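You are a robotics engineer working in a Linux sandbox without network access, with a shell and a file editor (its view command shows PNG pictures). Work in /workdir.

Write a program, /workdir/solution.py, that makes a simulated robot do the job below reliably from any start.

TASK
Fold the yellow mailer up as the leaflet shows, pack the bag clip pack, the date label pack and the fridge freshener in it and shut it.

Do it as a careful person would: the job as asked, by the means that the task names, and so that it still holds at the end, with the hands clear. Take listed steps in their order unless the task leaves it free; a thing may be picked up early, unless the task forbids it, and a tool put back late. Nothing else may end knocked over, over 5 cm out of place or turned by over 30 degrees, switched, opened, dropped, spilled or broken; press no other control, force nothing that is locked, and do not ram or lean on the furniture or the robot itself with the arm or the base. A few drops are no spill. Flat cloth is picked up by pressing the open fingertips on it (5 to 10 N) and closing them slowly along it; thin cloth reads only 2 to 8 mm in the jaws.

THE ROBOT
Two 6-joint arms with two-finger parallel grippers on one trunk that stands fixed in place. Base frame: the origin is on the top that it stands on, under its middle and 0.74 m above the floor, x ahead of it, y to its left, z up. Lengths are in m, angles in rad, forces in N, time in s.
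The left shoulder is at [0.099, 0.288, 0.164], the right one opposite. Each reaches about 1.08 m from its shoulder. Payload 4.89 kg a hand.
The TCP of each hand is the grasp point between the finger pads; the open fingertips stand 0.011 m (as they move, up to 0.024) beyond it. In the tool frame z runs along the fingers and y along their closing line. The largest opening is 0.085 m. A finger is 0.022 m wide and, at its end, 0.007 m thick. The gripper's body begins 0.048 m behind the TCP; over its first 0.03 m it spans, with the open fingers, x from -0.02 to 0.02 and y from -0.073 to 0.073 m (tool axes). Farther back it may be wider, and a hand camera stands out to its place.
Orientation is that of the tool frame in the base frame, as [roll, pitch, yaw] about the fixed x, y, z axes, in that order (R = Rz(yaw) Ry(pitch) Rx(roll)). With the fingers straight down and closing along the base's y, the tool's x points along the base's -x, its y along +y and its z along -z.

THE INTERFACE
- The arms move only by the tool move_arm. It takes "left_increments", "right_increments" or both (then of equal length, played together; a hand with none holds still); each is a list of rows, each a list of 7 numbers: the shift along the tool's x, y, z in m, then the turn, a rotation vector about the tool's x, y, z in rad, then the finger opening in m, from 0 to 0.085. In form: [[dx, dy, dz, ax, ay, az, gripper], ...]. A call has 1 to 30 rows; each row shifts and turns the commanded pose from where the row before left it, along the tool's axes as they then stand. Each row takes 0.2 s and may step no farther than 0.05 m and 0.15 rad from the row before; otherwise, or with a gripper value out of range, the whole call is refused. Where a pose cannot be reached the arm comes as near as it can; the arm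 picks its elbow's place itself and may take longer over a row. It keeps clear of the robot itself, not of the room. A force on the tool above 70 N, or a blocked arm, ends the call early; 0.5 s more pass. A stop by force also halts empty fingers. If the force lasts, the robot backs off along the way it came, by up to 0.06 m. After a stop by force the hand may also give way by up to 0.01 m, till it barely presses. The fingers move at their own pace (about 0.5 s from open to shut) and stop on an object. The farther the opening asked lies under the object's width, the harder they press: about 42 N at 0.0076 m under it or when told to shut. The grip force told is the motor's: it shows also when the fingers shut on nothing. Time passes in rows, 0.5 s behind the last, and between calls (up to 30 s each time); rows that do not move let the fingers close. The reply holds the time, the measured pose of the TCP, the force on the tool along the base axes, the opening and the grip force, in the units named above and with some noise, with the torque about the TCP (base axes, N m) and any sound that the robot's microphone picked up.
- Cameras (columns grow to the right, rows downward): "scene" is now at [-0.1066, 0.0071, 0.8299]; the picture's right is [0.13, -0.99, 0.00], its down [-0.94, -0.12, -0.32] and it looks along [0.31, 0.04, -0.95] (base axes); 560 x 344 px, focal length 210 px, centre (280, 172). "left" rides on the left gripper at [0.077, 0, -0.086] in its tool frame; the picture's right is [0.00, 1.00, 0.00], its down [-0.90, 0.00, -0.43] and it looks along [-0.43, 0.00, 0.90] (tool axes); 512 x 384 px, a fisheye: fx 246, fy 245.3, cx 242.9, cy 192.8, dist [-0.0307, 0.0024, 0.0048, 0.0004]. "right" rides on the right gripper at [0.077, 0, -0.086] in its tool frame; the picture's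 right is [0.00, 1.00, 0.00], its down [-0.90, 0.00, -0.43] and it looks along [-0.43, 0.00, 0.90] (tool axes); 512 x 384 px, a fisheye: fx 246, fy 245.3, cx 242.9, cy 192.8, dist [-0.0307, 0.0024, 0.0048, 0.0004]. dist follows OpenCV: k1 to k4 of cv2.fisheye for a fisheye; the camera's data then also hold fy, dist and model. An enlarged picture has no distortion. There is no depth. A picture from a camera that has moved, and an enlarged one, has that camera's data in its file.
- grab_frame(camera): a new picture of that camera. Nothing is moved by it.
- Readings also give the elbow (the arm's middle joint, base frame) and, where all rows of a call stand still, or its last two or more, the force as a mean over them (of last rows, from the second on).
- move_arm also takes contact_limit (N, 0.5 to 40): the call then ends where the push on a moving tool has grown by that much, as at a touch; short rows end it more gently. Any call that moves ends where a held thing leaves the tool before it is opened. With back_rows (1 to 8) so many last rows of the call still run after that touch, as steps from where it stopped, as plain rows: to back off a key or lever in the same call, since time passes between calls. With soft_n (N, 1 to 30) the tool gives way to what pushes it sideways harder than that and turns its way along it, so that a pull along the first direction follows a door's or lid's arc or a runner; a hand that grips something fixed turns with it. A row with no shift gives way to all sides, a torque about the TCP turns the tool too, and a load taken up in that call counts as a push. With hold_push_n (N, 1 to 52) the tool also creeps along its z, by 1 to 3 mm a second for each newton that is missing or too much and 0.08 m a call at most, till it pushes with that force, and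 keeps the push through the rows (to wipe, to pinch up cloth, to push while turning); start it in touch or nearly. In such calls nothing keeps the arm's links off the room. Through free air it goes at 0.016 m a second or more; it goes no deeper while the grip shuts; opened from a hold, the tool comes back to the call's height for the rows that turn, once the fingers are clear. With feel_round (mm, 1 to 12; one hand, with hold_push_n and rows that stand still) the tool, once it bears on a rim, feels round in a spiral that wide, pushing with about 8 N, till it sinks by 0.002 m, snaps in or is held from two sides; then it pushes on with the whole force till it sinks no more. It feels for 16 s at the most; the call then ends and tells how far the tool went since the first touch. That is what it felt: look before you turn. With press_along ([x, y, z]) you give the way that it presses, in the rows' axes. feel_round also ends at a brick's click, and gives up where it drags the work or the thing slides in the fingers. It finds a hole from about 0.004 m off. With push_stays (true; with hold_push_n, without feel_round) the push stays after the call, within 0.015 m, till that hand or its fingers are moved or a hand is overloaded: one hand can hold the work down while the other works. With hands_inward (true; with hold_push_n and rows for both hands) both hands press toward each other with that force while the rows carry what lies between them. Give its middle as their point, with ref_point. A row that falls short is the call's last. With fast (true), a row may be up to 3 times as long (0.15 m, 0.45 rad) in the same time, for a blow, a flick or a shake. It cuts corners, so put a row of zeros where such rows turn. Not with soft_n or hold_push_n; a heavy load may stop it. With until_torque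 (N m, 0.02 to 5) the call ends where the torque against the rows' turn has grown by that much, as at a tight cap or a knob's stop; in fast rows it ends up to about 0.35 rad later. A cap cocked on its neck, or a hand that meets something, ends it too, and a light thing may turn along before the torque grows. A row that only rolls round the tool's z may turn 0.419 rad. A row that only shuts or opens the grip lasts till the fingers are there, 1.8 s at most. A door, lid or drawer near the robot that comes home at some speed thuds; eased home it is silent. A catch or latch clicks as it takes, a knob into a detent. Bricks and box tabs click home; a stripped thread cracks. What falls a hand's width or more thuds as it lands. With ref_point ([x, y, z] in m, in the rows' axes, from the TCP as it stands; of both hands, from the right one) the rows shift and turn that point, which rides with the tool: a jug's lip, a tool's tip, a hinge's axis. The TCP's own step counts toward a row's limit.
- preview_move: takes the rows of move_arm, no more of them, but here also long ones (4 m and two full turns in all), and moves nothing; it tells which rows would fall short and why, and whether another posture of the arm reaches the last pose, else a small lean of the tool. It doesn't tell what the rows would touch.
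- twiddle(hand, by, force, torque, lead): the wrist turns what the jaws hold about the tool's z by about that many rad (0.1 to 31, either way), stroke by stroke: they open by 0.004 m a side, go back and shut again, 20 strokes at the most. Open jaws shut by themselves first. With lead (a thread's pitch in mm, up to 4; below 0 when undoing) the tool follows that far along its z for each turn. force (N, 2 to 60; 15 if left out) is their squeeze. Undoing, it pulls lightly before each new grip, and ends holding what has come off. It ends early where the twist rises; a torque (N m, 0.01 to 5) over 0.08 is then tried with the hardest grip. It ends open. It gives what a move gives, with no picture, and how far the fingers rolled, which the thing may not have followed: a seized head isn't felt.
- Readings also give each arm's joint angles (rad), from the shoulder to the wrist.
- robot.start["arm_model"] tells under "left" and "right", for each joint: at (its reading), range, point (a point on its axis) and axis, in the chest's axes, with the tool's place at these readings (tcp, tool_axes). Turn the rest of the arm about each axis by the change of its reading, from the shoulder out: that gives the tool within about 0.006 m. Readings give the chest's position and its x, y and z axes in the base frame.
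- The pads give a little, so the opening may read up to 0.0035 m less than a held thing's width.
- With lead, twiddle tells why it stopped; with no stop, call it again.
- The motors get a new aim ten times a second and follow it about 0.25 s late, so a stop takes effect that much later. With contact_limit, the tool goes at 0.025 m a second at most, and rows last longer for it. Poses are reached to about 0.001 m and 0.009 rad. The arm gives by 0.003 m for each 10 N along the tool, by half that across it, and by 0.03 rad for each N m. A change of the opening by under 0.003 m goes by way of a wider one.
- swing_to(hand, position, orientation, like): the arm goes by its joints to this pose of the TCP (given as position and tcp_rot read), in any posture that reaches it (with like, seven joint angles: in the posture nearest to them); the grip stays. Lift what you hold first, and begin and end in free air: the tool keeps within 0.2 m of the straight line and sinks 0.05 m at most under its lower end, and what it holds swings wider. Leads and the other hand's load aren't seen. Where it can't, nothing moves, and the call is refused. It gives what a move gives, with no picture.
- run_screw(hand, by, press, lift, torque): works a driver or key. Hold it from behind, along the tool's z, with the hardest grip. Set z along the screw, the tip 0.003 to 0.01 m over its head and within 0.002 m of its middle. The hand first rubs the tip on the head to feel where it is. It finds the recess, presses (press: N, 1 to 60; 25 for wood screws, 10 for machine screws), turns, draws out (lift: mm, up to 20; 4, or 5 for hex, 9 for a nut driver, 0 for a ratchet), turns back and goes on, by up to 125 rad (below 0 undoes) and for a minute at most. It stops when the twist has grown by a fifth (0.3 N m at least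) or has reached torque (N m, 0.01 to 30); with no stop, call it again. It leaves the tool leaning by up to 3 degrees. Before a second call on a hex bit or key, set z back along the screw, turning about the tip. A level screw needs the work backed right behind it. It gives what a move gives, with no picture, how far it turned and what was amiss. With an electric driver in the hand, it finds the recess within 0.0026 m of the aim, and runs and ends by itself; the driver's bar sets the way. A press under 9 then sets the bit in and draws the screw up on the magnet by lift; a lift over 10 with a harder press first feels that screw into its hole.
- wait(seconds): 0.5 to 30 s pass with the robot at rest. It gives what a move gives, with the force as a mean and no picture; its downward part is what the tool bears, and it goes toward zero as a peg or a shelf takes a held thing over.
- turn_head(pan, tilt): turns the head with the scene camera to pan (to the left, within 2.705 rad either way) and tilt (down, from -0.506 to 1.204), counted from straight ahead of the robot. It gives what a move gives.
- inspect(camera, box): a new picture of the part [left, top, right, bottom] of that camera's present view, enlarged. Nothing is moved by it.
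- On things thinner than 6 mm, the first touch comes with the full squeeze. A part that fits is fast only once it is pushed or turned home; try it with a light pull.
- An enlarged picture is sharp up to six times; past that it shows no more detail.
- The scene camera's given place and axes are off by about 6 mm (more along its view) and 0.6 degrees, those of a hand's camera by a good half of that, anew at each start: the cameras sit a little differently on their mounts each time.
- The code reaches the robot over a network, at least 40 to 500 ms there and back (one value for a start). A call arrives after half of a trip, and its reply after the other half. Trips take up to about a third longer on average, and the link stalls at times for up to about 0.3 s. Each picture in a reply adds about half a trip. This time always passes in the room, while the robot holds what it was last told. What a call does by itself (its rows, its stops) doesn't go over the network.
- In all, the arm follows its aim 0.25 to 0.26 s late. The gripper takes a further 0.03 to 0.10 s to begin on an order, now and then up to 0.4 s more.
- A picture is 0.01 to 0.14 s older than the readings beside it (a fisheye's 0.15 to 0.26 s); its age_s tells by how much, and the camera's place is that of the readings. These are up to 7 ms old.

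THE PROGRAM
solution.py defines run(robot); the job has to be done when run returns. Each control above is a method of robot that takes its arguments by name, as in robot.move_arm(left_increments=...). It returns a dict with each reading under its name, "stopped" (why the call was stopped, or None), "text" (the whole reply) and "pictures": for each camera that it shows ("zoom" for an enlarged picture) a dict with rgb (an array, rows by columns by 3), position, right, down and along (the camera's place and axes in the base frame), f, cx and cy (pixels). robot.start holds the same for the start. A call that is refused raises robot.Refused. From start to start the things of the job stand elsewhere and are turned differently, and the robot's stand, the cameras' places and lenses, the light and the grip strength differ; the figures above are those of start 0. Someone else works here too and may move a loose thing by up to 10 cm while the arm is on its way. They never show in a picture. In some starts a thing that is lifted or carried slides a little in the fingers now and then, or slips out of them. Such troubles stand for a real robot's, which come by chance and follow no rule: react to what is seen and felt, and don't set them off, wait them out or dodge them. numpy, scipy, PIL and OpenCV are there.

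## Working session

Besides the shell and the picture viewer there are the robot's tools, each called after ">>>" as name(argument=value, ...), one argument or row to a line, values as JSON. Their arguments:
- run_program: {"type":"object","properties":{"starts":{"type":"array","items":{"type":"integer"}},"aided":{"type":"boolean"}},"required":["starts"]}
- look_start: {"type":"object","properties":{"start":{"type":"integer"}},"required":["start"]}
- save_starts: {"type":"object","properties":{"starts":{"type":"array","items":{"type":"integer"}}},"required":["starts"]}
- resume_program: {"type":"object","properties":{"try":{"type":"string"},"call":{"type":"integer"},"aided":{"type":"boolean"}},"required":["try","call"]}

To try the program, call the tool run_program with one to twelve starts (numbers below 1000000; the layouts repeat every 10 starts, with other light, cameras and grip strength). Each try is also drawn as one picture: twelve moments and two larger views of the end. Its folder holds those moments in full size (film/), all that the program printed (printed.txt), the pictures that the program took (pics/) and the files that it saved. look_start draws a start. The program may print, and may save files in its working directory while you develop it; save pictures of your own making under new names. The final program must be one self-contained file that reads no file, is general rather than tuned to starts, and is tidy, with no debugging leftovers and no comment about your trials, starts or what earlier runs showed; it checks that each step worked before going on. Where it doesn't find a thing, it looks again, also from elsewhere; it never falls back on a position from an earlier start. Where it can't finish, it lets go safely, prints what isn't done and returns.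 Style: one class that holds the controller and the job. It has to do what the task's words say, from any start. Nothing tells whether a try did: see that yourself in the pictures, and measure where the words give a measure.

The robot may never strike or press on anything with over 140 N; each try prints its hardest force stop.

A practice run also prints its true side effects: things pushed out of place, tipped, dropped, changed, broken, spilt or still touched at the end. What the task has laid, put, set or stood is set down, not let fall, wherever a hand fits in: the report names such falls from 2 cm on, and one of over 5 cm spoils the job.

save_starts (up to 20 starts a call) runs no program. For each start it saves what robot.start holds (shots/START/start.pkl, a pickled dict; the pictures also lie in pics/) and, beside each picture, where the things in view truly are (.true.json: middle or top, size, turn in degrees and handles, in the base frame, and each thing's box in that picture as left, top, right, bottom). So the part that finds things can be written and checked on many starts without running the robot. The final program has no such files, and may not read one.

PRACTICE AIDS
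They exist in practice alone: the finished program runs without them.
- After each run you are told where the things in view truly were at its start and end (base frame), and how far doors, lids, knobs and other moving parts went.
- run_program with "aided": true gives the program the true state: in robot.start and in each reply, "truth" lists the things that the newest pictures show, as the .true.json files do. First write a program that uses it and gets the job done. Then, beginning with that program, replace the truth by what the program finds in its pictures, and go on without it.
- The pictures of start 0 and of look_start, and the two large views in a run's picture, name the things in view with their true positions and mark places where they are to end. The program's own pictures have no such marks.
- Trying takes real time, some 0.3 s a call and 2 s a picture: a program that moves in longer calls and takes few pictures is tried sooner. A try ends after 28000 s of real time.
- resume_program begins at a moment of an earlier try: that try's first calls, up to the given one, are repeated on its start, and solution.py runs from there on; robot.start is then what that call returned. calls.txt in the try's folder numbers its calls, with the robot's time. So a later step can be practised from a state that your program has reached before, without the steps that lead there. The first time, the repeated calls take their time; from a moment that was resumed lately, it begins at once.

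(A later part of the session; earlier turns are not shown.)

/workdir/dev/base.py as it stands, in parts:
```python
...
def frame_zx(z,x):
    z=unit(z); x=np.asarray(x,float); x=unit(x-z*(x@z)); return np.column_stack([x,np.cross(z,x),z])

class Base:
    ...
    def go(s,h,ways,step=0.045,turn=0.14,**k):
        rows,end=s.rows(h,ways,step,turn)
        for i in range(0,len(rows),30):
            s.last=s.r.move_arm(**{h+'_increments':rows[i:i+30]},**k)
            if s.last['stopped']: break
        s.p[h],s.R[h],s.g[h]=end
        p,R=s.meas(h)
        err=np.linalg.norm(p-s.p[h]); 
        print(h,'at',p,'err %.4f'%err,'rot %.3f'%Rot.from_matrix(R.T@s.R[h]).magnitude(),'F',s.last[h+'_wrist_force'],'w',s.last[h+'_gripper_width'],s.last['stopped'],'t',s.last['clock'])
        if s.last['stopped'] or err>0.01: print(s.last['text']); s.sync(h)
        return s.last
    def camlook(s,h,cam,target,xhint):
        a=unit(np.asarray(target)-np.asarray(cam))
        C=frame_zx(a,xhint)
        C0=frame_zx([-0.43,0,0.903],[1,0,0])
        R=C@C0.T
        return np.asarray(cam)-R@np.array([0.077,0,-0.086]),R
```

>>> run_program(
  starts=[0],
  aided=true,
)

```text
start 0: the program ran to its end; ended at 6 s after 6 calls; force stops 0; side effects: none; picture: runs/004_start0/film.png
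truly, at the start (base frame, m): yellow mailer middle [0.229, 0.067, 0.002], turned 110.0 degrees; bag clip pack middle [0.227, -0.279, 0.009], turned 176.0 degrees; yellow mailer inside top [0.226, 0.066, 0.003], turned 110.0 degrees; date label pack middle [0.047, -0.17, 0.008], turned 105.0 degrees; yellow mailer left front ear middle [0.358, -0.019, 0.002], turned to -0.0 degrees (shut 90.0, open 0.0); yellow mailer left inner wall middle [0.304, -0.139, 0.002], turned to 0.0 degrees (shut 90.0, open 0.0); yellow mailer left wall top middle [0.291, -0.102, 0.002], turned to 0.0 degrees (shut 90.0, open 0.0); yellow mailer left outer wall middle [0.277, -0.065, 0.002], turned to -0.0 degrees (shut 90.0, open 0.0); yellow mailer front wall middle [0.316, 0.099, 0.002], turned to -0.0 degrees (shut 90.0, open 0.0)
truly, at the end (base frame, m): yellow mailer middle [0.229, 0.067, 0.002], turned 110.0 degrees; bag clip pack middle [0.227, -0.279, 0.009], turned 176.0 degrees; yellow mailer inside top [0.226, 0.066, 0.003], turned 110.0 degrees; date label pack middle [0.047, -0.17, 0.008], turned 105.0 degrees; yellow mailer back wall middle [0.142, 0.035, 0.002], turned to -0.0 degrees (shut 90.0, open 0.0); yellow mailer left outer wall middle [0.277, -0.065, 0.002], turned to -0.0 degrees (shut 90.0, open 0.0); yellow mailer left back ear middle [0.186, -0.082, 0.002], turned to 0.0 degrees (shut 90.0, open 0.0); yellow mailer left wall top middle [0.291, -0.102, 0.002], turned to 0.0 degrees (shut 90.0, open 0.0); yellow mailer front wall middle [0.316, 0.099, 0.002], turned to -0.0 degrees (shut 90.0, open 0.0); yellow mailer left front ear middle [0.358, -0.019, 0.002], turned to -0.0 degrees (shut 90.0, open 0.0); yellow mailer left inner wall middle [0.304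, -0.139, 0.002], turned to 0.0 degrees (shut 90.0, open 0.0); yellow mailer left lid wing middle [0.097, -0.108, 0.002], turned to 0.0 degrees (shut 90.0, open 0.0); yellow mailer lid middle [0.056, 0.004, 0.002], turned to -0.0 degrees (shut 90.0, open 0.0); yellow mailer right back ear middle [0.1, 0.154, 0.002], turned to 0.0 degrees (shut 90.0, open 0.0); yellow mailer right outer wall middle [0.182, 0.199, 0.002], turned to -0.0 degrees (shut 90.0, open 0.0); yellow mailer right front ear middle [0.273, 0.216, 0.002], turned to -0.0 degrees (shut 90.0, open 0.0)
truly, parts that move: yellow mailer left front ear turns from 90 (shut) to 0 (open) degrees: -0 at the start, -0 to -0 on the way, -0 at the end; yellow mailer left inner wall turns from 90 (shut) to 0 (open) degrees: 0 at the start, 0 to 0 on the way, 0 at the end; yellow mailer left wall top turns from 90 (shut) to 0 (open) degrees: 0 at the start, 0 to 0 on the way, 0 at the end; yellow mailer left outer wall turns from 90 (shut) to 0 (open) degrees: -0 at the start, -0 to -0 on the way, -0 at the end; yellow mailer front wall turns from 90 (shut) to 0 (open) degrees: -0 at the start, -0 to -0 on the way, -0 at the end; yellow mailer left back ear turns from 90 (shut) to 0 (open) degrees: 0 at the start, 0 to 0 on the way, 0 at the end; yellow mailer left lid wing turns from 90 (shut) to 0 (open) degrees: 0 at the start, 0 to 0 on the way, 0 at the end; yellow mailer back wall turns from 90 (shut) to 0 (open) degrees: -0 at the start, -0 to -0 on the way, -0 at the end
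right at [ 0.4003 -0.1999  0.2501] err 0.0003 rot 0.003 F [0.2, -0.2, 0.6] w 0.0853 None t 1.7
clock: 1.7
left_position: [0.6558, 0.4565, 0.3163]
left_tcp_rot: [3.141, 0.0, -3.142]
left_wrist_force: [1.1, -0.4, -0.6]
left_moment: [0.0, -0.01, -0.01]
left_gripper_width: 0.0854
left_grip_force: 0.1
left_joint angles: [-0.288, 0.213, 0.0, 1.41, 1.625, 1.571, -0.288]
left_elbow: [0.1452, 0.4391, 0.5803]
right_position: [0.4003, -0.1999, 0.2501]
right_tcp_rot: [3.14, 0.002, 3.14]
right_wrist_force: [0.2, -0.2, 0.6]
right_moment: [0.01, 0.03, 0.03]
right_gripper_width: 0.0853
right_grip_force: 0.0
right_joint angles: [0.237, -0.239, 0.0, 2.028, 1.792, 1.569, 0.237]
right_elbow: [-0.0377, -0.4388, 0.5778]
right joints allow a turn about the tool's z of: [2.793, -3.142]
chest position: [-0.0002, -0.0, 0.164]
chest axes: [[1.0, -0.0001, 0.0], [0.0001, 1.0, 0.0], [0.0, 0.0, 1.0]]
head pan, tilt: [0.131, 1.25]
dict_keys([])
[ 0.2897 -0.0547  0.2443] [[-0.6825 -0.     -0.7309]
 [-0.2879  0.9191  0.2688]
 [ 0.6718  0.3939 -0.6273]]
right at [0.2491 0.0011 0.2499] err 0.0014 rot 0.003 F [0.2, 0.7, -0.2] w 0.0853 None t 3.6
right at [0.2199 0.0002 0.0596] err 0.0005 rot 0.001 F [-0.4, -0.2, -0.1] w 0.0853 None t 5.3
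```

View /workdir/pics/a.png

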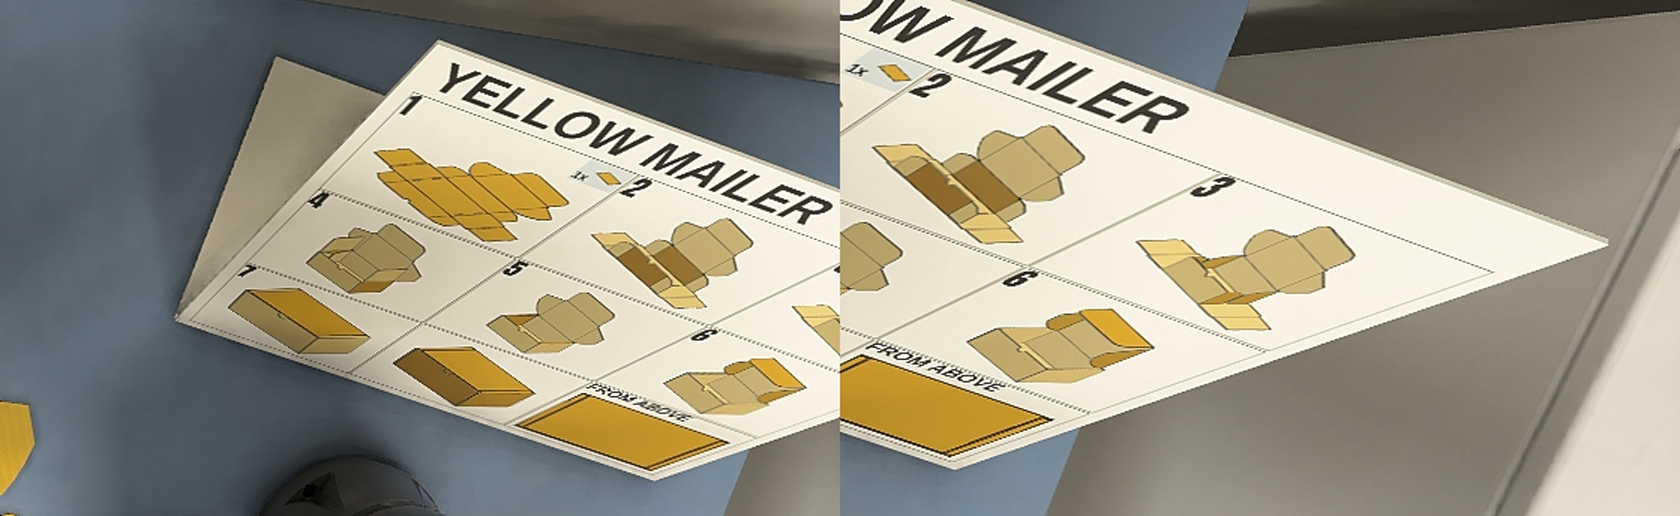

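```bash
cd /workdir; ls runs/004_start0/pics; cat > dev/mont.py <<'E'
import sys,cv2,numpy as np
def mont(files,out,cols=3,scale=1.0):
    ims=[]
    for f in files:
        im=cv2.imread(f); im=cv2.resize(im,None,fx=scale,fy=scale,interpolation=cv2.INTER_CUBIC if scale>1 else cv2.INTER_AREA)
        cv2.putText(im,f.split('/')[-1][:-4],(3,14),cv2.FONT_HERSHEY_SIMPLEX,0.5,(0,0,255),1); ims.append(im)
    H=max(i.shape[0] for i in ims); W=max(i.shape[1] for i in ims); cols=min(cols,len(ims))
    o=np.zeros((H*((len(ims)+cols-1)//cols),W*cols,3),np.uint8)
    for k,im in enumerate(ims): o[(k//cols)*H:(k//cols)*H+im.shape[0],(k%cols)*W:(k%cols)*W+im.shape[1]]=im
    cv2.imwrite(out,o)
if __name__=='__main__':
    mont(sys.argv[3:],'/workdir/pics/a.png',int(sys.argv[1]),float(sys.argv[2]))
E
python3 dev/mont.py 3 1 $(ls runs/004_start0/pics/*.png | tail -3)
```

```text
000_left.json
000_left.png
000_right.json
000_right.png
000_scene.json
000_scene.png
003_right.json
003_right.png
006_right.json
006_right.png
007_scene.json
007_scene.png
```

View /workdir/pics/a.png

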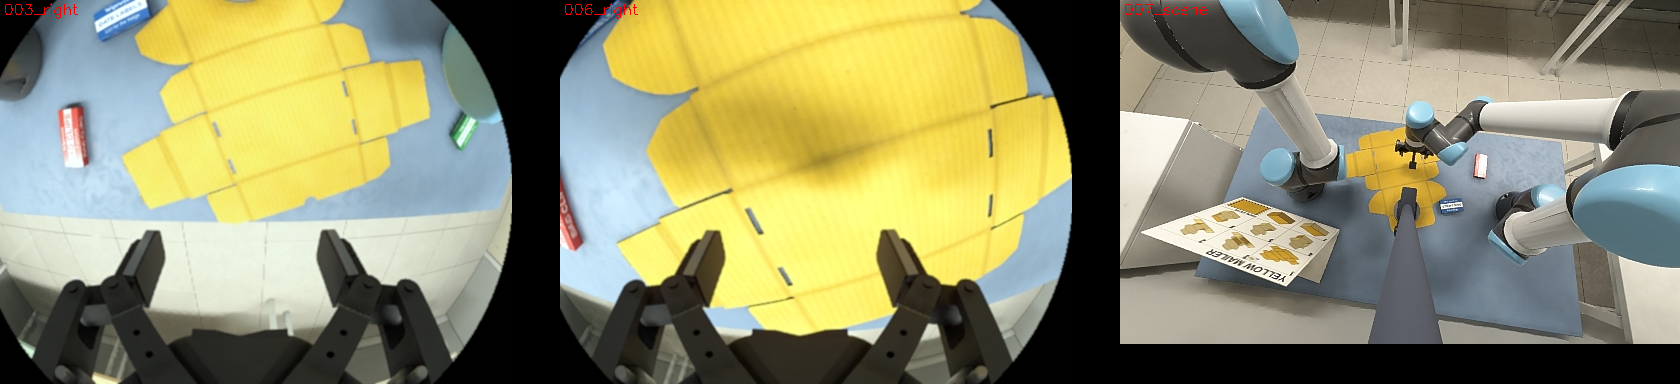

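```bash
cd /workdir; cat > dev/t1.py <<'E'
def run(robot):
    b=Base(robot)
    R=frame_zx((0,0,-1),(0,-1,0))
    b.go('right',[((0.3,-0.2,0.22),R,0.085)])
    p,R=b.camlook('right',(0.2,-0.25,0.22),(0.0,0.0,0.1),(0,0,1))
    b.go('right',[(p,R,None)])
    robot.grab_frame(camera='right')
    p,R=b.camlook('right',(0.25,-0.15,0.35),(-0.1,0.0,0.35),(0,0,1))
    b.go('right',[(p,R,None)])
    robot.grab_frame(camera='right')
    p,R=b.camlook('right',(0.2,0.15,0.3),(-0.15,0.5,0.13),(0,0,1))
    b.go('right',[(p,R,None)])
    robot.grab_frame(camera='right')
    robot.grab_frame(camera='scene')
    robot.grab_frame(camera='left')
E
cat dev/base.py dev/t1.py > solution.py
```

```text
(no output)
```

>>> run_program(
  starts=[0],
)

```text
start 0: the program ran to its end; ended at 12 s after 9 calls; force stops 0; side effects: none; picture: runs/005_start0/film.png
truly, at the start (base frame, m): yellow mailer middle [0.229, 0.067, 0.002], turned 110.0 degrees; bag clip pack middle [0.227, -0.279, 0.009], turned 176.0 degrees; yellow mailer inside top [0.226, 0.066, 0.003], turned 110.0 degrees; date label pack middle [0.047, -0.17, 0.008], turned 105.0 degrees; yellow mailer left front ear middle [0.358, -0.019, 0.002], turned to -0.0 degrees (shut 90.0, open 0.0); yellow mailer left inner wall middle [0.304, -0.139, 0.002], turned to 0.0 degrees (shut 90.0, open 0.0); yellow mailer left wall top middle [0.291, -0.102, 0.002], turned to 0.0 degrees (shut 90.0, open 0.0); yellow mailer left outer wall middle [0.277, -0.065, 0.002], turned to -0.0 degrees (shut 90.0, open 0.0); yellow mailer front wall middle [0.316, 0.099, 0.002], turned to -0.0 degrees (shut 90.0, open 0.0)
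truly, at the end (base frame, m): yellow mailer middle [0.229, 0.067, 0.002], turned 110.0 degrees; bag clip pack middle [0.227, -0.279, 0.009], turned 176.0 degrees; yellow mailer inside top [0.226, 0.066, 0.003], turned 110.0 degrees; date label pack middle [0.047, -0.17, 0.008], turned 105.0 degrees; fridge freshener middle [0.195, 0.426, 0.009], turned 147.0 degrees; yellow mailer right back ear middle [0.1, 0.154, 0.002], turned to 0.0 degrees (shut 90.0, open 0.0); yellow mailer right outer wall middle [0.182, 0.199, 0.002], turned to -0.0 degrees (shut 90.0, open 0.0); yellow mailer right wall top middle [0.168, 0.236, 0.002], turned to 0.0 degrees (shut 90.0, open 0.0); yellow mailer right inner wall middle [0.155, 0.273, 0.002], turned to 0.0 degrees (shut 90.0, open 0.0); yellow mailer right lid wing middle [0.016, 0.116, 0.002], turned to 0.0 degrees (shut 90.0, open 0.0); yellow mailer right front ear middle [0.273, 0.216, 0.002], turned to -0.0 degrees (shut 90.0, open 0.0); yellow mailer back wall middle [0.142, 0.035, 0.002], turned to -0.0 degrees (shut 90.0, open 0.0); yellow mailer lid middle [0.056, 0.004, 0.002], turned to -0.0 degrees (shut 90.0, open 0.0); yellow mailer front wall middle [0.316, 0.099, 0.002], turned to -0.0 degrees (shut 90.0, open 0.0); yellow mailer tuck flap middle [-0.027, -0.026, 0.002], turned to -0.0 degrees (shut 90.0, open 0.0); yellow mailer left back ear middle [0.186, -0.082, 0.002], turned to 0.0 degrees (shut 90.0, open 0.0)
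truly, parts that move: yellow mailer left front ear turns from 90 (shut) to 0 (open) degrees: -0 at the start, -0 to -0 on the way, -0 at the end; yellow mailer left inner wall turns from 90 (shut) to 0 (open) degrees: 0 at the start, 0 to 0 on the way, 0 at the end; yellow mailer left wall top turns from 90 (shut) to 0 (open) degrees: 0 at the start, 0 to 0 on the way, 0 at the end; yellow mailer left outer wall turns from 90 (shut) to 0 (open) degrees: -0 at the start, -0 to -0 on the way, -0 at the end; yellow mailer front wall turns from 90 (shut) to 0 (open) degrees: -0 at the start, -0 to -0 on the way, -0 at the end; yellow mailer left back ear turns from 90 (shut) to 0 (open) degrees: 0 at the start, 0 to 0 on the way, 0 at the end; yellow mailer left lid wing turns from 90 (shut) to 0 (open) degrees: 0 at the start, 0 to 0 on the way, 0 at the end; yellow mailer back wall turns from 90 (shut) to 0 (open) degrees: -0 at the start, -0 to -0 on the way, -0 at the end
right at [ 0.3001 -0.1995  0.2188] err 0.0013 rot 0.007 F [0.3, 0.7, 0.7] w 0.0853 None t 3.0
right at [ 0.1678 -0.181   0.161 ] err 0.0276 rot 0.428 F [-0.1, -0.8, 0.3] w 0.0853 None t 7.1
clock: 7.1
left_position: [0.6558, 0.4565, 0.3163]
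left_tcp_rot: [3.141, 0.0, -3.142]
left_wrist_force: [-0.4, -0.3, 1.1]
left_moment: [0.03, -0.02, 0.0]
left_gripper_width: 0.0854
left_grip_force: 0.0
left_joint angles: [-0.288, 0.213, 0.0, 1.41, 1.625, 1.571, -0.288]
left_elbow: [0.1452, 0.4391, 0.5803]
right_position: [0.1678, -0.181, 0.161]
right_tcp_rot: [1.803, -1.28, -2.403]
right_wrist_force: [-0.1, -0.8, 0.3]
right_moment: [0.02, 0.0, -0.01]
right_gripper_width: 0.0853
right_grip_force: 0.2
right_joint angles: [-0.112, 0.106, 0.0, 2.377, 0.988, 1.073, -0.25]
right_elbow: [0.1017, -0.4172, 0.5884]
right hand out of reach, approached as far as the arm can: row 18 (row 18: the arm would meet the robot's body; short by 0.009 m and 0.14 rad)
right joints allow a turn about the tool's z of: [0.0, -2.269]
chest position: [-0.0001, -0.0, 0.164]
chest axes: [[1.0, 0.0, 0.0], [0.0, 1.0, 0.0], [0.0, 0.0, 1.0]]
head pan, tilt: [0.131, 1.25]
right at [ 0.1476 -0.1063  0.3176] err 0.0006 rot 0.003 F [0.4, 0.1, 0.0] w 0.0853 None t 9.2
right at [0.1352 0.1791 0.2434] err 0.0389 rot 0.057 F [-0.2, 0.2, 0.1] w 0.0853 None t 11.5
clock: 11.5
left_position: [0.6557, 0.4571, 0.3163]
left_tcp_rot: [3.141, 0.0, -3.142]
left_wrist_force: [0.2, -0.1, -0.5]
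left_moment: [0.0, 0.01, 0.0]
left_gripper_width: 0.0854
left_grip_force: 0.1
left_joint angles: [-0.288, 0.213, 0.0, 1.41, 1.625, 1.571, -0.288]
left_elbow: [0.1452, 0.4391, 0.5803]
right_position: [0.1352, 0.1791, 0.2434]
right_tcp_rot: [-0.021, -1.419, -0.722]
right_wrist_force: [-0.2, 0.2, 0.1]
right_moment: [0.06, 0.03, -0.02]
right_gripper_width: 0.0853
right_grip_force: 0.0
right_joint angles: [0.78, 0.714, 0.0, 1.545, -0.583, 0.159, -1.262]
right_elbow: [0.2544, -0.2196, 0.4846]
right hand out of reach, approached as far as the arm can: row 8 (row 8: the arm would meet the other arm; short by 0.04 m and 0.052 rad)
right joints allow a turn about the tool's z of: [0.0, -1.745]
chest position: [-0.0001, 0.0001, 0.164]
chest axes: [[1.0, 0.0001, -0.0001], [-0.0001, 1.0, 0.0], [0.0001, 0.0, 1.0]]
head pan, tilt: [0.131, 1.25]
```

```bash
cd /workdir; python3 dev/mont.py 3 1 $(ls runs/005_start0/pics/*.png | tail -5)
```

```text
(no output)
```

View /workdir/pics/a.png

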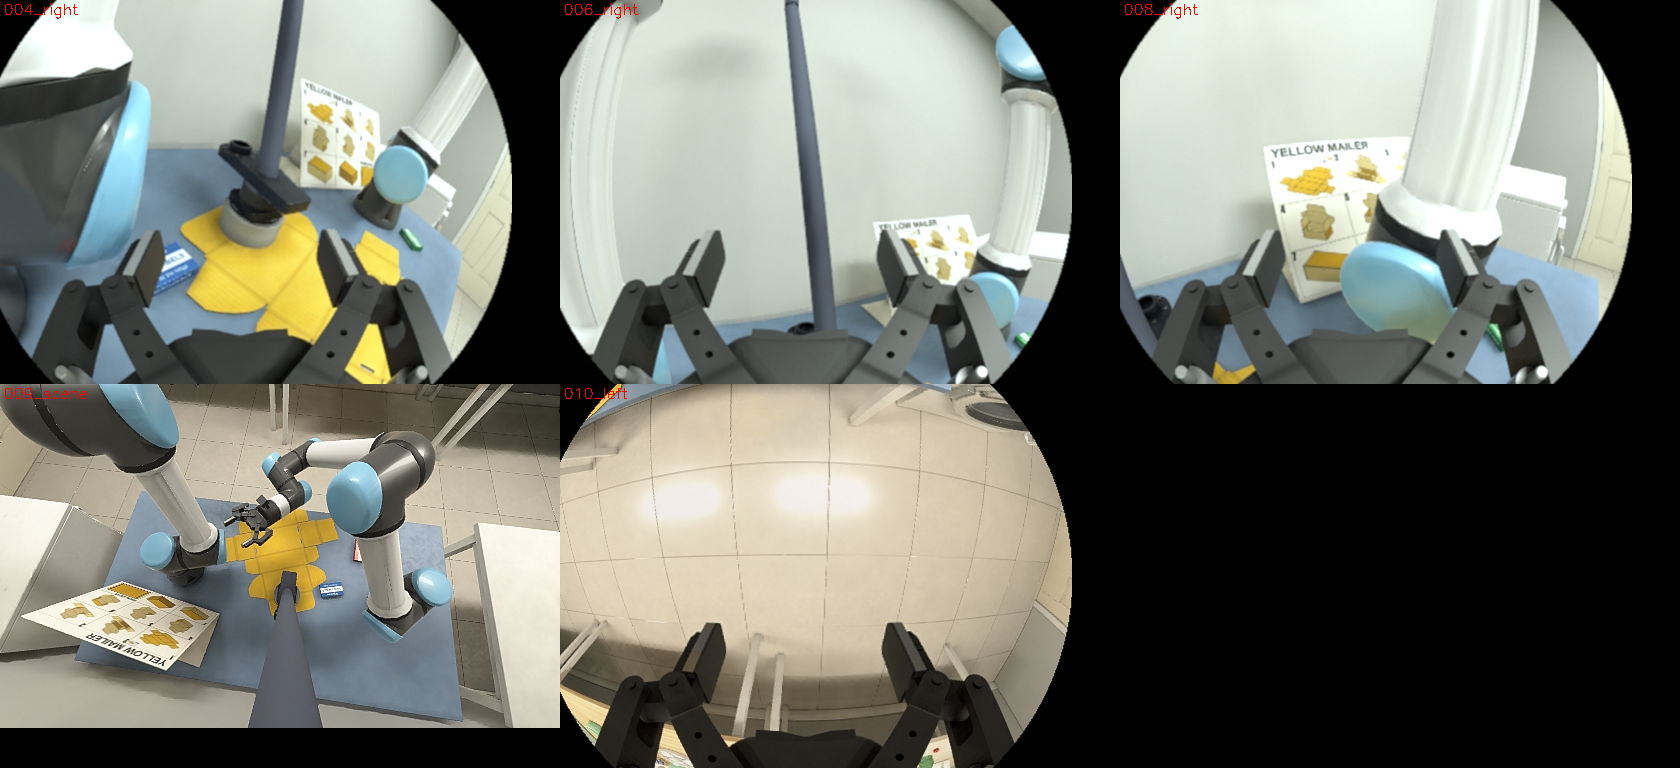

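```bash
cd /workdir; python3 - <<'E'
import json,numpy as np,collections,glob
np.set_printoptions(precision=4,suppress=True)
D=collections.defaultdict(list)
for i in range(10):
    T={}
    for c in ['scene','left','right']:
        for t in json.load(open(f'shots/{i}/pics/000_{c}.true.json'))['things']: T[t['name']]=t
    m=T['yellow mailer']; c=np.array(m['centre'][:2])
    # refine yaw
    ys=[]
    a=np.radians(m['yaw'])
    for n,t in T.items():
        if 'pivot' in t and n.endswith(('inner wall','wall top','outer wall','tuck flap','mailer lid','front wall','back wall')):
            d=np.array(t['centre'][:2])-c; b=np.arctan2(d[1],d[0]); e=(b-a+np.pi/4)%(np.pi/2)-np.pi/4; ys.append((e,d@d))
    a+=sum(e*w for e,w in ys)/sum(w for e,w in ys)
    R=np.array([[np.cos(a),np.sin(a)],[-np.sin(a),np.cos(a)]])
    for n,t in T.items():
        if 'pivot' in t:
            v=np.r_[R@(np.array(t['centre'][:2])-c),R@(np.array(t['pivot'][:2])-c),R@(np.array(t.get('handles',[t['centre']])[0][:2])-c)]
            if 'left' in n: v[::2]*=-1
            D[n.replace('left ','').replace('right ','')[14:]].append(v)
        if 'inside' in n: D['inside'].append(R@(np.array(t['top'][:2])-c))
for n,v in D.items(): print(n,len(v),np.mean(v,0))
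E
cat > dev/cam.py <<'E'
import numpy as np,cv2,json
def load(f):
    d=json.load(open(f[:-4]+'.json')); d={k:(np.array(v) if isinstance(v,list) else v) for k,v in d.items()}
    d['rgb']=cv2.imread(f)[:,:,::-1].copy(); return d
def project(pic,P):
    q=(np.asarray(P,float)-pic['position'])@np.column_stack([pic['right'],pic['down'],pic['along']])
    if 'dist' in pic:
        r=np.hypot(q[...,0],q[...,1])+1e-12; t=np.arctan2(r,q[...,2]); k=pic['dist']
        s=t*(1+k[0]*t**2+k[1]*t**4+k[2]*t**6+k[3]*t**8)/r
        return np.stack([pic['cx']+pic['f']*s*q[...,0],pic['cy']+pic['fy']*s*q[...,1]],-1)
    z=np.maximum(q[...,2],1e-6)
    return np.stack([pic['cx']+pic['f']*q[...,0]/z,pic['cy']+pic['f']*q[...,1]/z],-1)
def rect(pic,c,yaw,xr,yr,res,z=0.003):
    X,Y=np.meshgrid(np.arange(xr[0],xr[1],res),np.arange(yr[1],yr[0],-res))
    P=np.stack([c[0]+X*np.cos(yaw)-Y*np.sin(yaw),c[1]+X*np.sin(yaw)+Y*np.cos(yaw),X*0+z],-1)
    uv=project(pic,P).astype(np.float32)-0.5
    return cv2.remap(pic['rgb'],uv[...,0],uv[...,1],cv2.INTER_CUBIC)
E
cat > dev/t1.py <<'E'
def run(robot):
    b=Base(robot)
    a=np.radians(-72); M=Rot.from_euler('z',a).as_matrix(); c=np.array([0.193,-0.019,0])
    W=lambda *p: c+M@np.array(p)
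    b.go('left',[((0.5,0.5,0.35),None,None)])
    p,R=b.camlook('right',W(0,0.08,0.36),W(0,0.1,0),(-1,0,0))
    b.go('right',[(p,R,None)])
    robot.grab_frame(camera='right')
    for box in ([150,0,340,140],[60,90,250,230],[250,90,440,230],[150,90,340,230],[150,170,340,310]):
        robot.inspect(camera='right',box=box)
    p,R=b.camlook('right',(0.36,-0.16,0.3),(0.42,-0.45,0.13),(0,0,1))
    b.go('right',[((0.35,-0.1,0.3),frame_zx((0,0,-1),(0,-1,0)),None),(p,R,None)])
    robot.grab_frame(camera='right')
    robot.inspect(camera='right',box=[120,80,380,280])
E
sed -i "s/print(s.last\['text'\]); s.sync/print([l for l in s.last['text'].split(chr(10)) if 'reach' in l or 'sound' in l]); s.sync/" dev/base.py
cat dev/base.py dev/t1.py > solution.py
```

```text
inside 10 [0.    0.004]
front ear 9 [ 0.1252 -0.0918  0.0999 -0.0939  0.1443 -0.088 ]
inner wall 7 [ 0.2192  0.0001  0.183  -0.      0.2475 -0.    ]
wall top 8 [ 0.1798 -0.      0.1762  0.0001  0.1798 -0.    ]
outer wall 8 [0.1399 0.0001 0.103  0.0002 0.1399 0.0001]
front wall 6 [ 0.0001 -0.0929 -0.0002 -0.0566  0.0001 -0.0929]
lid wing 8 [0.1191 0.1839 0.092  0.1827 0.1478 0.1942]
tuck flap 4 [ 0.0004  0.2722  0.0003  0.2389 -0.      0.2972]
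lid 4 [ 0.0002  0.1846 -0.      0.1296  0.0002  0.1846]
back ear 6 [0.1252 0.0915 0.0999 0.0937 0.1444 0.0878]
back wall 4 [-0.0001  0.0931 -0.0002  0.0564 -0.0001  0.0931]
```

>>> run_program(
  starts=[5],
  aided=true,
)

```text
start 5: the program ran to its end; ended at 14 s after 11 calls; force stops 0; side effects: none; picture: runs/006_start5/film.png
truly, at the start (base frame, m): yellow mailer middle [0.193, -0.019, 0.002], turned -72.0 degrees; bag clip pack middle [0.088, 0.272, 0.009], turned -177.0 degrees; yellow mailer inside top [0.197, -0.018, 0.003], turned -72.0 degrees; date label pack middle [0.251, 0.233, 0.008], turned -133.0 degrees; fridge freshener middle [0.109, -0.266, 0.009], turned -61.0 degrees; yellow mailer right lid wing middle [0.405, -0.077, 0.002], turned to 0.0 degrees (shut 90.0, open 0.0); yellow mailer tuck flap middle [0.453, 0.063, 0.002], turned to -0.0 degrees (shut 90.0, open 0.0); yellow mailer lid middle [0.369, 0.037, 0.002], turned to -0.0 degrees (shut 90.0, open 0.0); yellow mailer right back ear middle [0.318, -0.111, 0.002], turned to 0.0 degrees (shut 90.0, open 0.0); yellow mailer back wall middle [0.282, 0.009, 0.002], turned to -0.0 degrees (shut 90.0, open 0.0); yellow mailer left lid wing middle [0.333, 0.15, 0.002], turned to 0.0 degrees (shut 90.0, open 0.0); yellow mailer right wall top middle [0.248, -0.19, 0.002], turned to 0.0 degrees (shut 90.0, open 0.0); yellow mailer right outer wall middle [0.236, -0.152, 0.002], turned to -0.0 degrees (shut 90.0, open 0.0); yellow mailer right inner wall middle [0.26, -0.228, 0.002], turned to 0.0 degrees (shut 90.0, open 0.0); mailer leaflet middle [0.427, -0.448, 0.133], turned -101.0 degrees; yellow mailer left back ear middle [0.243, 0.128, 0.002],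 turned to 0.0 degrees (shut 90.0, open 0.0)
truly, at the end (base frame, m): yellow mailer middle [0.193, -0.019, 0.002], turned -72.0 degrees; bag clip pack middle [0.088, 0.272, 0.009], turned -177.0 degrees; yellow mailer inside top [0.197, -0.018, 0.003], turned -72.0 degrees; date label pack middle [0.251, 0.233, 0.008], turned -133.0 degrees; fridge freshener middle [0.109, -0.266, 0.009], turned -61.0 degrees; yellow mailer right inner wall middle [0.26, -0.228, 0.002], turned to 0.0 degrees (shut 90.0, open 0.0); mailer leaflet middle [0.427, -0.448, 0.133], turned -101.0 degrees; yellow mailer right wall top middle [0.248, -0.19, 0.002], turned to 0.0 degrees (shut 90.0, open 0.0); yellow mailer right back ear middle [0.318, -0.111, 0.002], turned to 0.0 degrees (shut 90.0, open 0.0); yellow mailer right outer wall middle [0.236, -0.152, 0.002], turned to -0.0 degrees (shut 90.0, open 0.0); yellow mailer right lid wing middle [0.405, -0.077, 0.002], turned to 0.0 degrees (shut 90.0, open 0.0); yellow mailer right front ear middle [0.144, -0.166, 0.002], turned to -0.0 degrees (shut 90.0, open 0.0); yellow mailer back wall middle [0.282, 0.009, 0.002], turned to -0.0 degrees (shut 90.0, open 0.0); yellow mailer lid middle [0.369, 0.037, 0.002], turned to -0.0 degrees (shut 90.0, open 0.0); yellow mailer tuck flap middle [0.453, 0.063, 0.002], turned to -0.0 degrees (shut 90.0, open 0.0); yellow mailer front wall middle [0.105, -0.047, 0.002], turned to -0.0 degrees (shut 90.0, open 0.0)
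truly, parts that move: yellow mailer right lid wing turns from 90 (shut) to 0 (open) degrees: 0 at the start, 0 to 0 on the way, 0 at the end; yellow mailer tuck flap turns from 90 (shut) to 0 (open) degrees: -0 at the start, -0 to -0 on the way, -0 at the end; yellow mailer lid turns from 90 (shut) to 0 (open) degrees: -0 at the start, -0 to -0 on the way, -0 at the end; yellow mailer right back ear turns from 90 (shut) to 0 (open) degrees: 0 at the start, 0 to 0 on the way, 0 at the end; yellow mailer back wall turns from 90 (shut) to 0 (open) degrees: -0 at the start, -0 to -0 on the way, -0 at the end; yellow mailer left lid wing turns from 90 (shut) to 0 (open) degrees: 0 at the start, 0 to 0 on the way, 0 at the end; yellow mailer right wall top turns from 90 (shut) to 0 (open) degrees: 0 at the start, 0 to 0 on the way, 0 at the end; yellow mailer right outer wall turns from 90 (shut) to 0 (open) degrees: -0 at the start, -0 to -0 on the way, -0 at the end
left at [0.5    0.4987 0.3472] err 0.0031 rot 0.002 F [-0.3, 1.2, 1.1] w 0.0853 None t 1.7
right at [0.3046 0.0055 0.2501] err 0.0037 rot 0.005 F [0.0, -0.3, 0.0] w 0.0852 None t 3.8
right at [ 0.3747 -0.2375  0.2149] err 0.0024 rot 0.004 F [-0.2, 0.5, 0.1] w 0.0852 None t 12.9
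```

```bash
cd /workdir; python3 dev/mont.py 3 1 $(ls runs/006_start5/pics/*.png | tail -8)
```

```text
(no output)
```

View /workdir/pics/a.png

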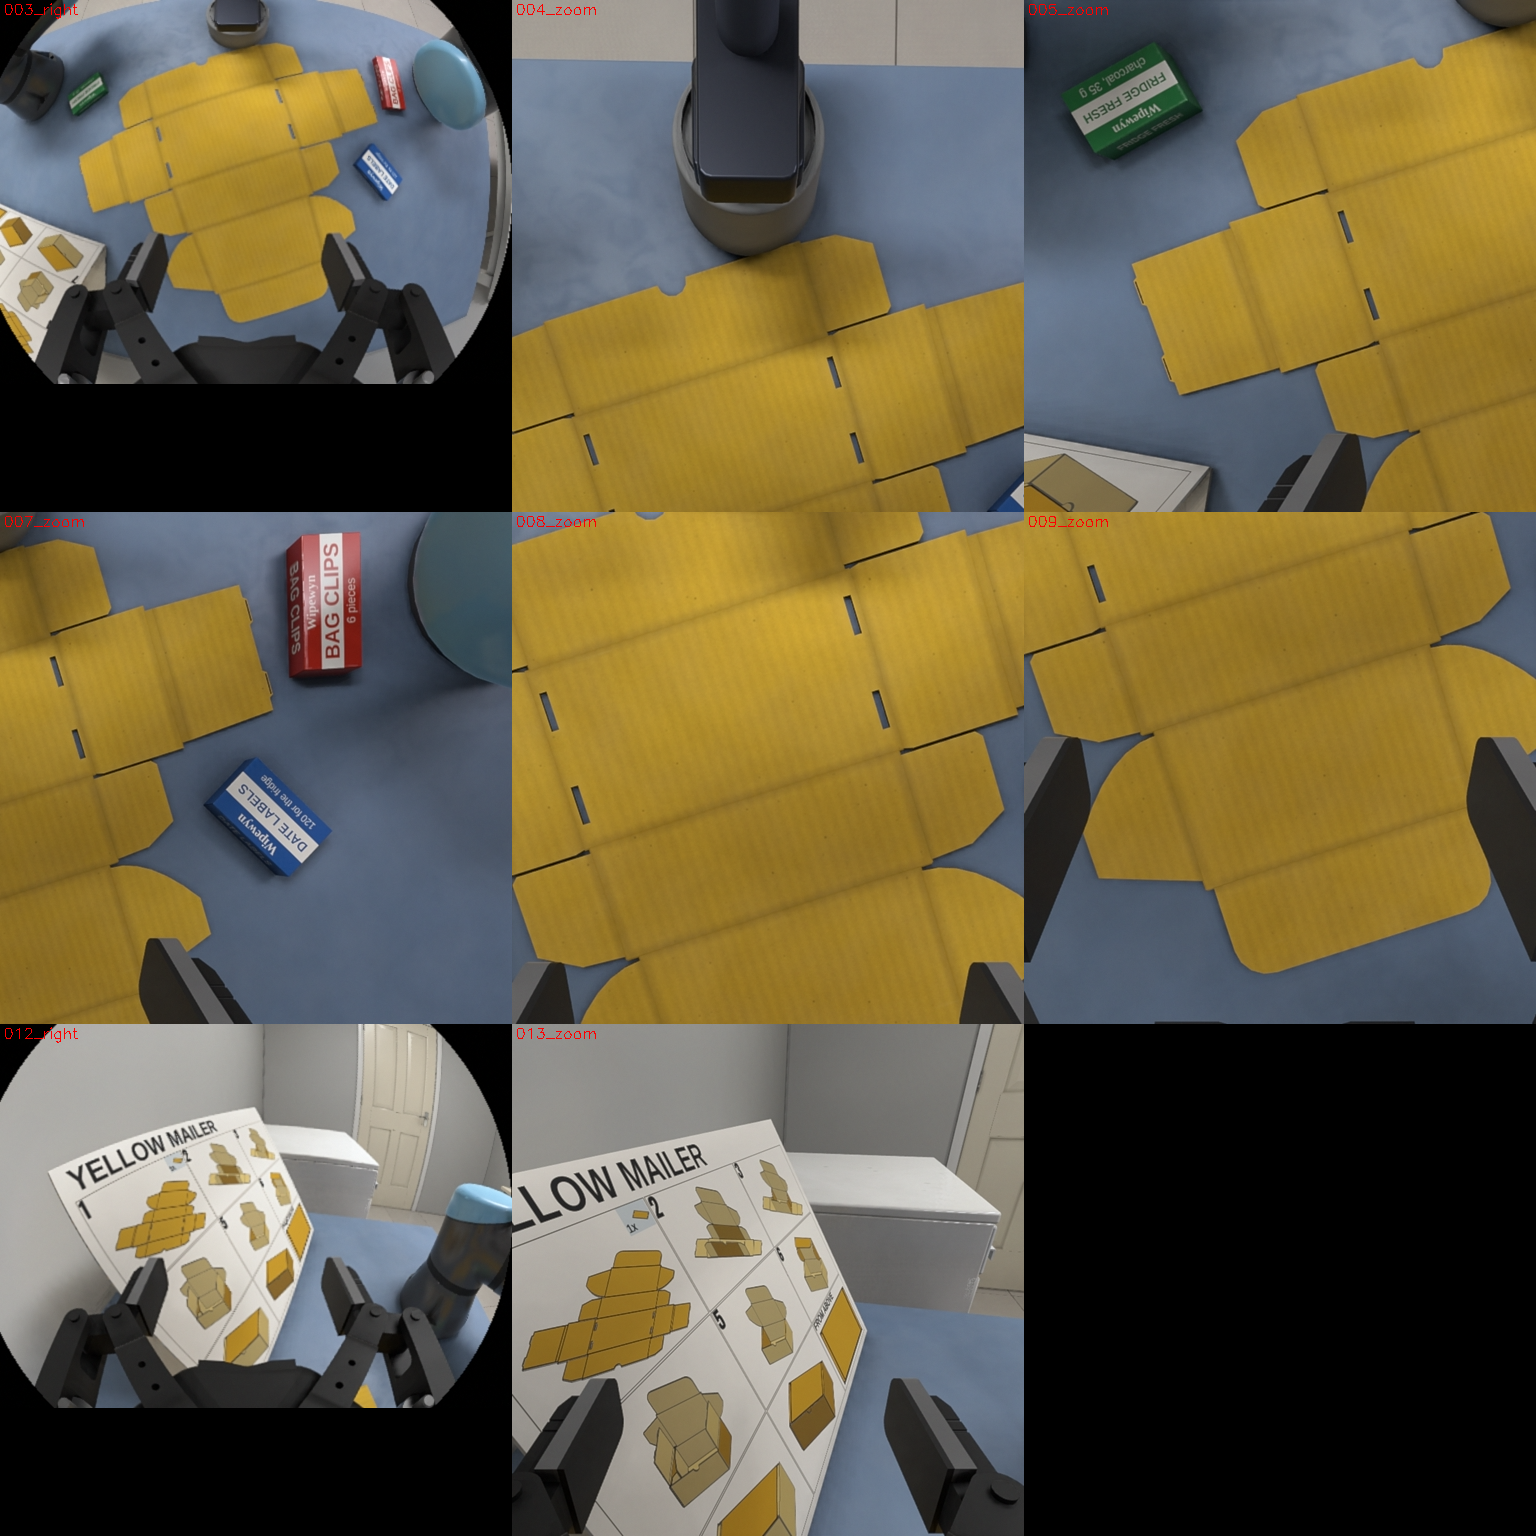

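```bash
cd /workdir; python3 - <<'E'
import sys; sys.path.insert(0,'dev')
from cam import *
import glob
fs=sorted(glob.glob('runs/006_start5/pics/*zoom.png'))[:5]
res=0.0004
xr=(-0.03,0.28);yr=(-0.15,0.33)
out=None
for f in fs[::-1]:
    p=load(f); im=rect(p,(0.193,-0.019),np.radians(-72.4),xr,yr,res)
    m=(im.sum(2)>0); m=cv2.erode(m.astype('u1'),np.ones((7,7)))>0
    if out is None: out=im
    else:
        g=m&((out.max(2)<60)|(im[...,0].astype(int)-im[...,2]>60)); out[g]=im[g]
for x in np.arange(0,0.28,0.02):
    u=int(round((x-xr[0])/res)); out[::4,u]=(255,255,255); cv2.putText(out,'%d'%round(x*1000),(u+2,12),0,0.4,(255,255,255),1)
for y in np.arange(-0.14,0.33,0.02):
    v=int(round((yr[1]-y)/res)); out[v,::4]=(255,255,255); cv2.putText(out,'%d'%round(y*1000),(2,v-2),0,0.4,(255,255,255),1)
cv2.imwrite('pics/a.png',out[...,::-1])
E
```

```text
(no output)
```

View /workdir/pics/a.png

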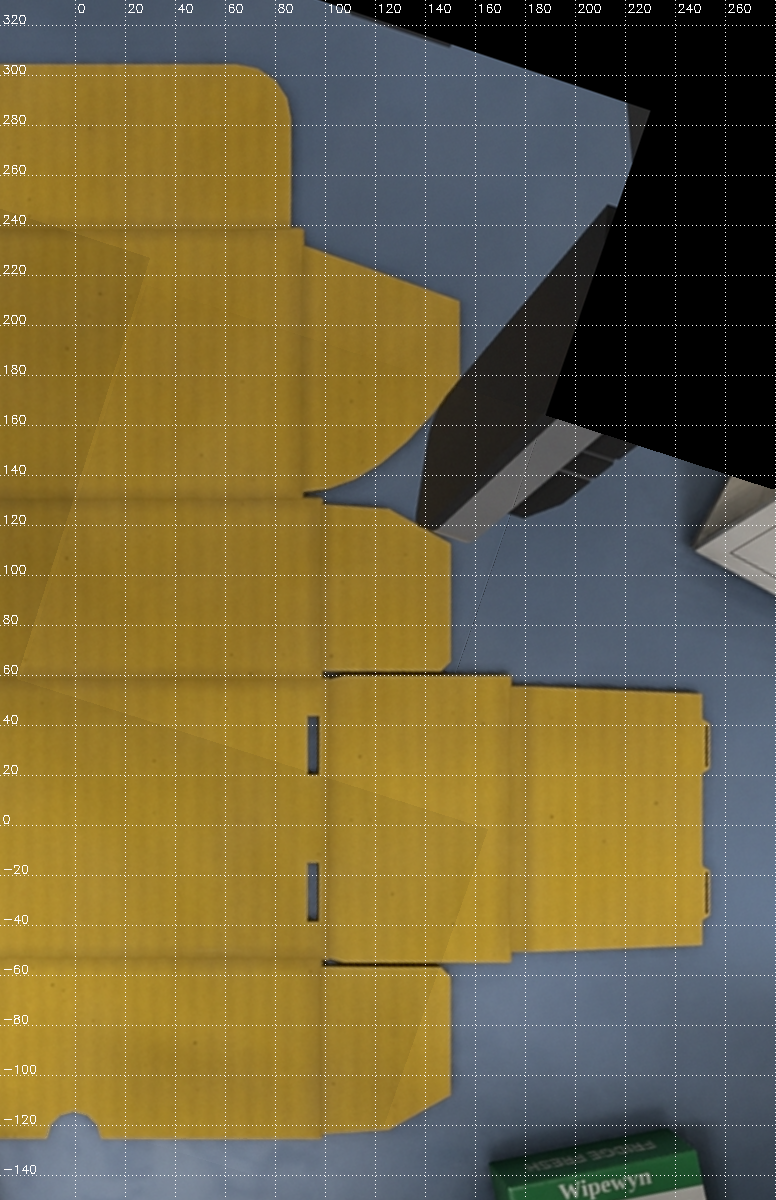

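```bash
cd /workdir
cat > dev/base.py <<'E'
import numpy as np, cv2, json, pickle
from scipy.spatial.transform import Rotation as Rot
np.set_printoptions(precision=4, suppress=True, linewidth=200)
LOG=open('log.txt','w')
def log(*a):
    print(*a,file=LOG,flush=True)
def unit(v):
    v=np.asarray(v,float); return v/np.linalg.norm(v)
def frame(z,y):
    z=unit(z); y=np.asarray(y,float); y=unit(y-z*(y@z)); return np.column_stack([np.cross(y,z),y,z])
def frame_zx(z,x):
    z=unit(z); x=np.asarray(x,float); x=unit(x-z*(x@z)); return np.column_stack([x,np.cross(z,x),z])
def Rz(a): return Rot.from_euler('z',a).as_matrix()
rad=np.radians
TIP=0.0243
class Base:
    """poses are in the mailer frame, of the closed fingertip"""
    def __init__(s,robot):
        s.r=robot; s.last=robot.start; s.p={}; s.R={}; s.g={}; s.c=np.zeros(3); s.M=np.eye(3); s.T={}
        for h in ('left','right'):
            s.sync(h); w=s.last[h+'_gripper_width']; s.g[h]=min(0.085,w) if w>0.004 else 0.0
    def meas(s,h):
        R=Rot.from_euler('xyz',s.last[h+'_tcp_rot']).as_matrix()
        return np.array(s.last[h+'_position'])+TIP*R[:,2],R
    def sync(s,h):
        s.p[h],s.R[h]=s.meas(h)
    def loc(s,h):
        return s.M.T@(s.meas(h)[0]-s.c)
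    def cmd(s,h):
        return s.M.T@(s.p[h]-s.c)
    def setframe(s,c,yaw):
        s.c=np.array([c[0],c[1],0.]); s.M=Rz(yaw)
    def rows(s,h,ways,step=0.04,turn=0.14):
        p,R,g=s.p[h],s.R[h],s.g[h]; out=[]
        for w in ways:
            w=list(w)+[None]*(3-len(w))
            p1=p if w[0] is None else s.c+s.M@np.asarray(w[0],float); R1=R if w[1] is None else s.M@w[1]; g1=g if w[2] is None else w[2]
            rv=Rot.from_matrix(R.T@R1).as_rotvec()
            n=max(1,int(np.ceil(max(np.linalg.norm(p1-p)/step,np.linalg.norm(rv)/turn)-1e-9)))
            d=(p1-p)/n
            for i in range(n):
                Rn=R@Rot.from_rotvec(rv/n).as_matrix()
                out.append([*(R.T@(d-TIP*(Rn[:,2]-R[:,2]))),*(rv/n),g1]); R=Rn
            p,R,g=p1,R1,g1
        return [[float(x) for x in r] for r in out],(p,R,g)
    def go(s,h,*ways,step=0.04,turn=0.14,**k):
        rows,end=s.rows(h,ways,step,turn)
        if 'press' in k: k['press_along']=[float(x) for x in s.R[h].T@s.M@unit(k.pop('press'))]
        for i in range(0,len(rows),30):
            s.last=s.r.move_arm(**{h+'_increments':rows[i:i+30]},**k)
            if s.last['stopped'] or 'out of reach' in s.last['text']: break
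        s.p[h],s.R[h],s.g[h]=end
        s.report(h)
        if s.last['stopped'] or 'out of reach' in s.last['text'] or 'hold_push_n' in k or 'soft_n' in k: s.sync(h)
        return s.last
    def both(s,wl,wr,step=0.04,turn=0.14,**k):
        a,ea=s.rows('left',wl,step,turn); b,eb=s.rows('right',wr,step,turn)
        n=max(len(a),len(b)); a+=[[0.]*6+[ea[2]]]*(n-len(a)); b+=[[0.]*6+[eb[2]]]*(n-len(b))
        for i in range(0,n,30):
            s.last=s.r.move_arm(left_increments=a[i:i+30],right_increments=b[i:i+30],**k)
            if s.last['stopped'] or 'out of reach' in s.last['text']: break
        for h,e in (('left',ea),('right',eb)):
            s.p[h],s.R[h],s.g[h]=e; s.report(h)
            if s.last['stopped'] or 'out of reach' in s.last['text']: s.sync(h)
    def report(s,h):
        p,R=s.meas(h)
        extra=[l for l in s.last['text'].split('\n') if not l.startswith(('left_','right_','clock','chest','head','left joints','right joints','truth'))]
        log('%.1f'%s.last['clock'],h[0],np.round(s.loc(h)*1000,1),'err',np.round(s.M.T@(p-s.p[h])*1000,1),'%.3f'%Rot.from_matrix(R.T@s.R[h]).magnitude(),'F',np.round(s.M.T@s.last[h+'_wrist_force'],1),'w',s.last[h+'_gripper_width'],*extra)
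    def truth(s,*cams,tag=''):
        T={}
        for c in cams or ('scene',):
            r=s.r.grab_frame(camera=c)
            for t in r.get('truth',[]): T[t['name']]=t
        s.T.update(T); o=[]
        for n,t in sorted(T.items()):
            if 'now' in t: o.append('%s=%.0f'%(''.join(w[0] for w in n.split()[2:]) if n!='yellow mailer lid' else 'lid',t['now']))
            elif n=='yellow mailer': o.append('M%s/%s/t%s'%(np.round(s.M.T@(np.array(t['centre'])-s.c)*1000),t['yaw'],t['tilt']))
        log('TRUTH',tag,*o); return T
    def camlook(s,cam,target,xhint):
        a=unit(np.asarray(target)-np.asarray(cam))
        R=frame_zx(a,xhint)@frame_zx([-0.43,0,0.903],[1,0,0]).T
        return np.asarray(cam)-R@np.array([0.077,0,-0.086-TIP]),R
E
cat > dev/t1.py <<'E'
def run(robot):
    b=Base(robot)
    b.setframe((0.193,-0.019),rad(-72.4))
    D=frame_zx((0,0,-1),(0,-1,0))
    b.both([((-0.15,0.15,0.25),D,0.06)],[((0.27,0.1,0.25),D,0.0)])
    b.both([((-0.03,0.0,0.03),D,0.06)],[((0.268,0.0,0.03),D,0.0)])
    b.go('left',((-0.03,0,-0.01),),contact_limit=8,step=0.005)
    b.go('right',((0.268,0,-0.01),),contact_limit=3,step=0.005)
    z=b.loc('right')[2]
    b.go('right',((0.268,0,z+0.001),))
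    b.truth('scene','right')
    b.go('right',((0.25,0,z+0.001),),contact_limit=2,step=0.002)
    b.truth('scene','right')
    p=b.loc('right'); 
    for k in range(3):
        b.go('right',((p[0],0,p[2]+0.008),),step=0.001,hold_push_n=3,press=(-1,0,0))
        p=b.loc('right')
        b.truth('scene','right')
E
cat dev/base.py dev/t1.py > solution.py
```

```text
(no output)
```

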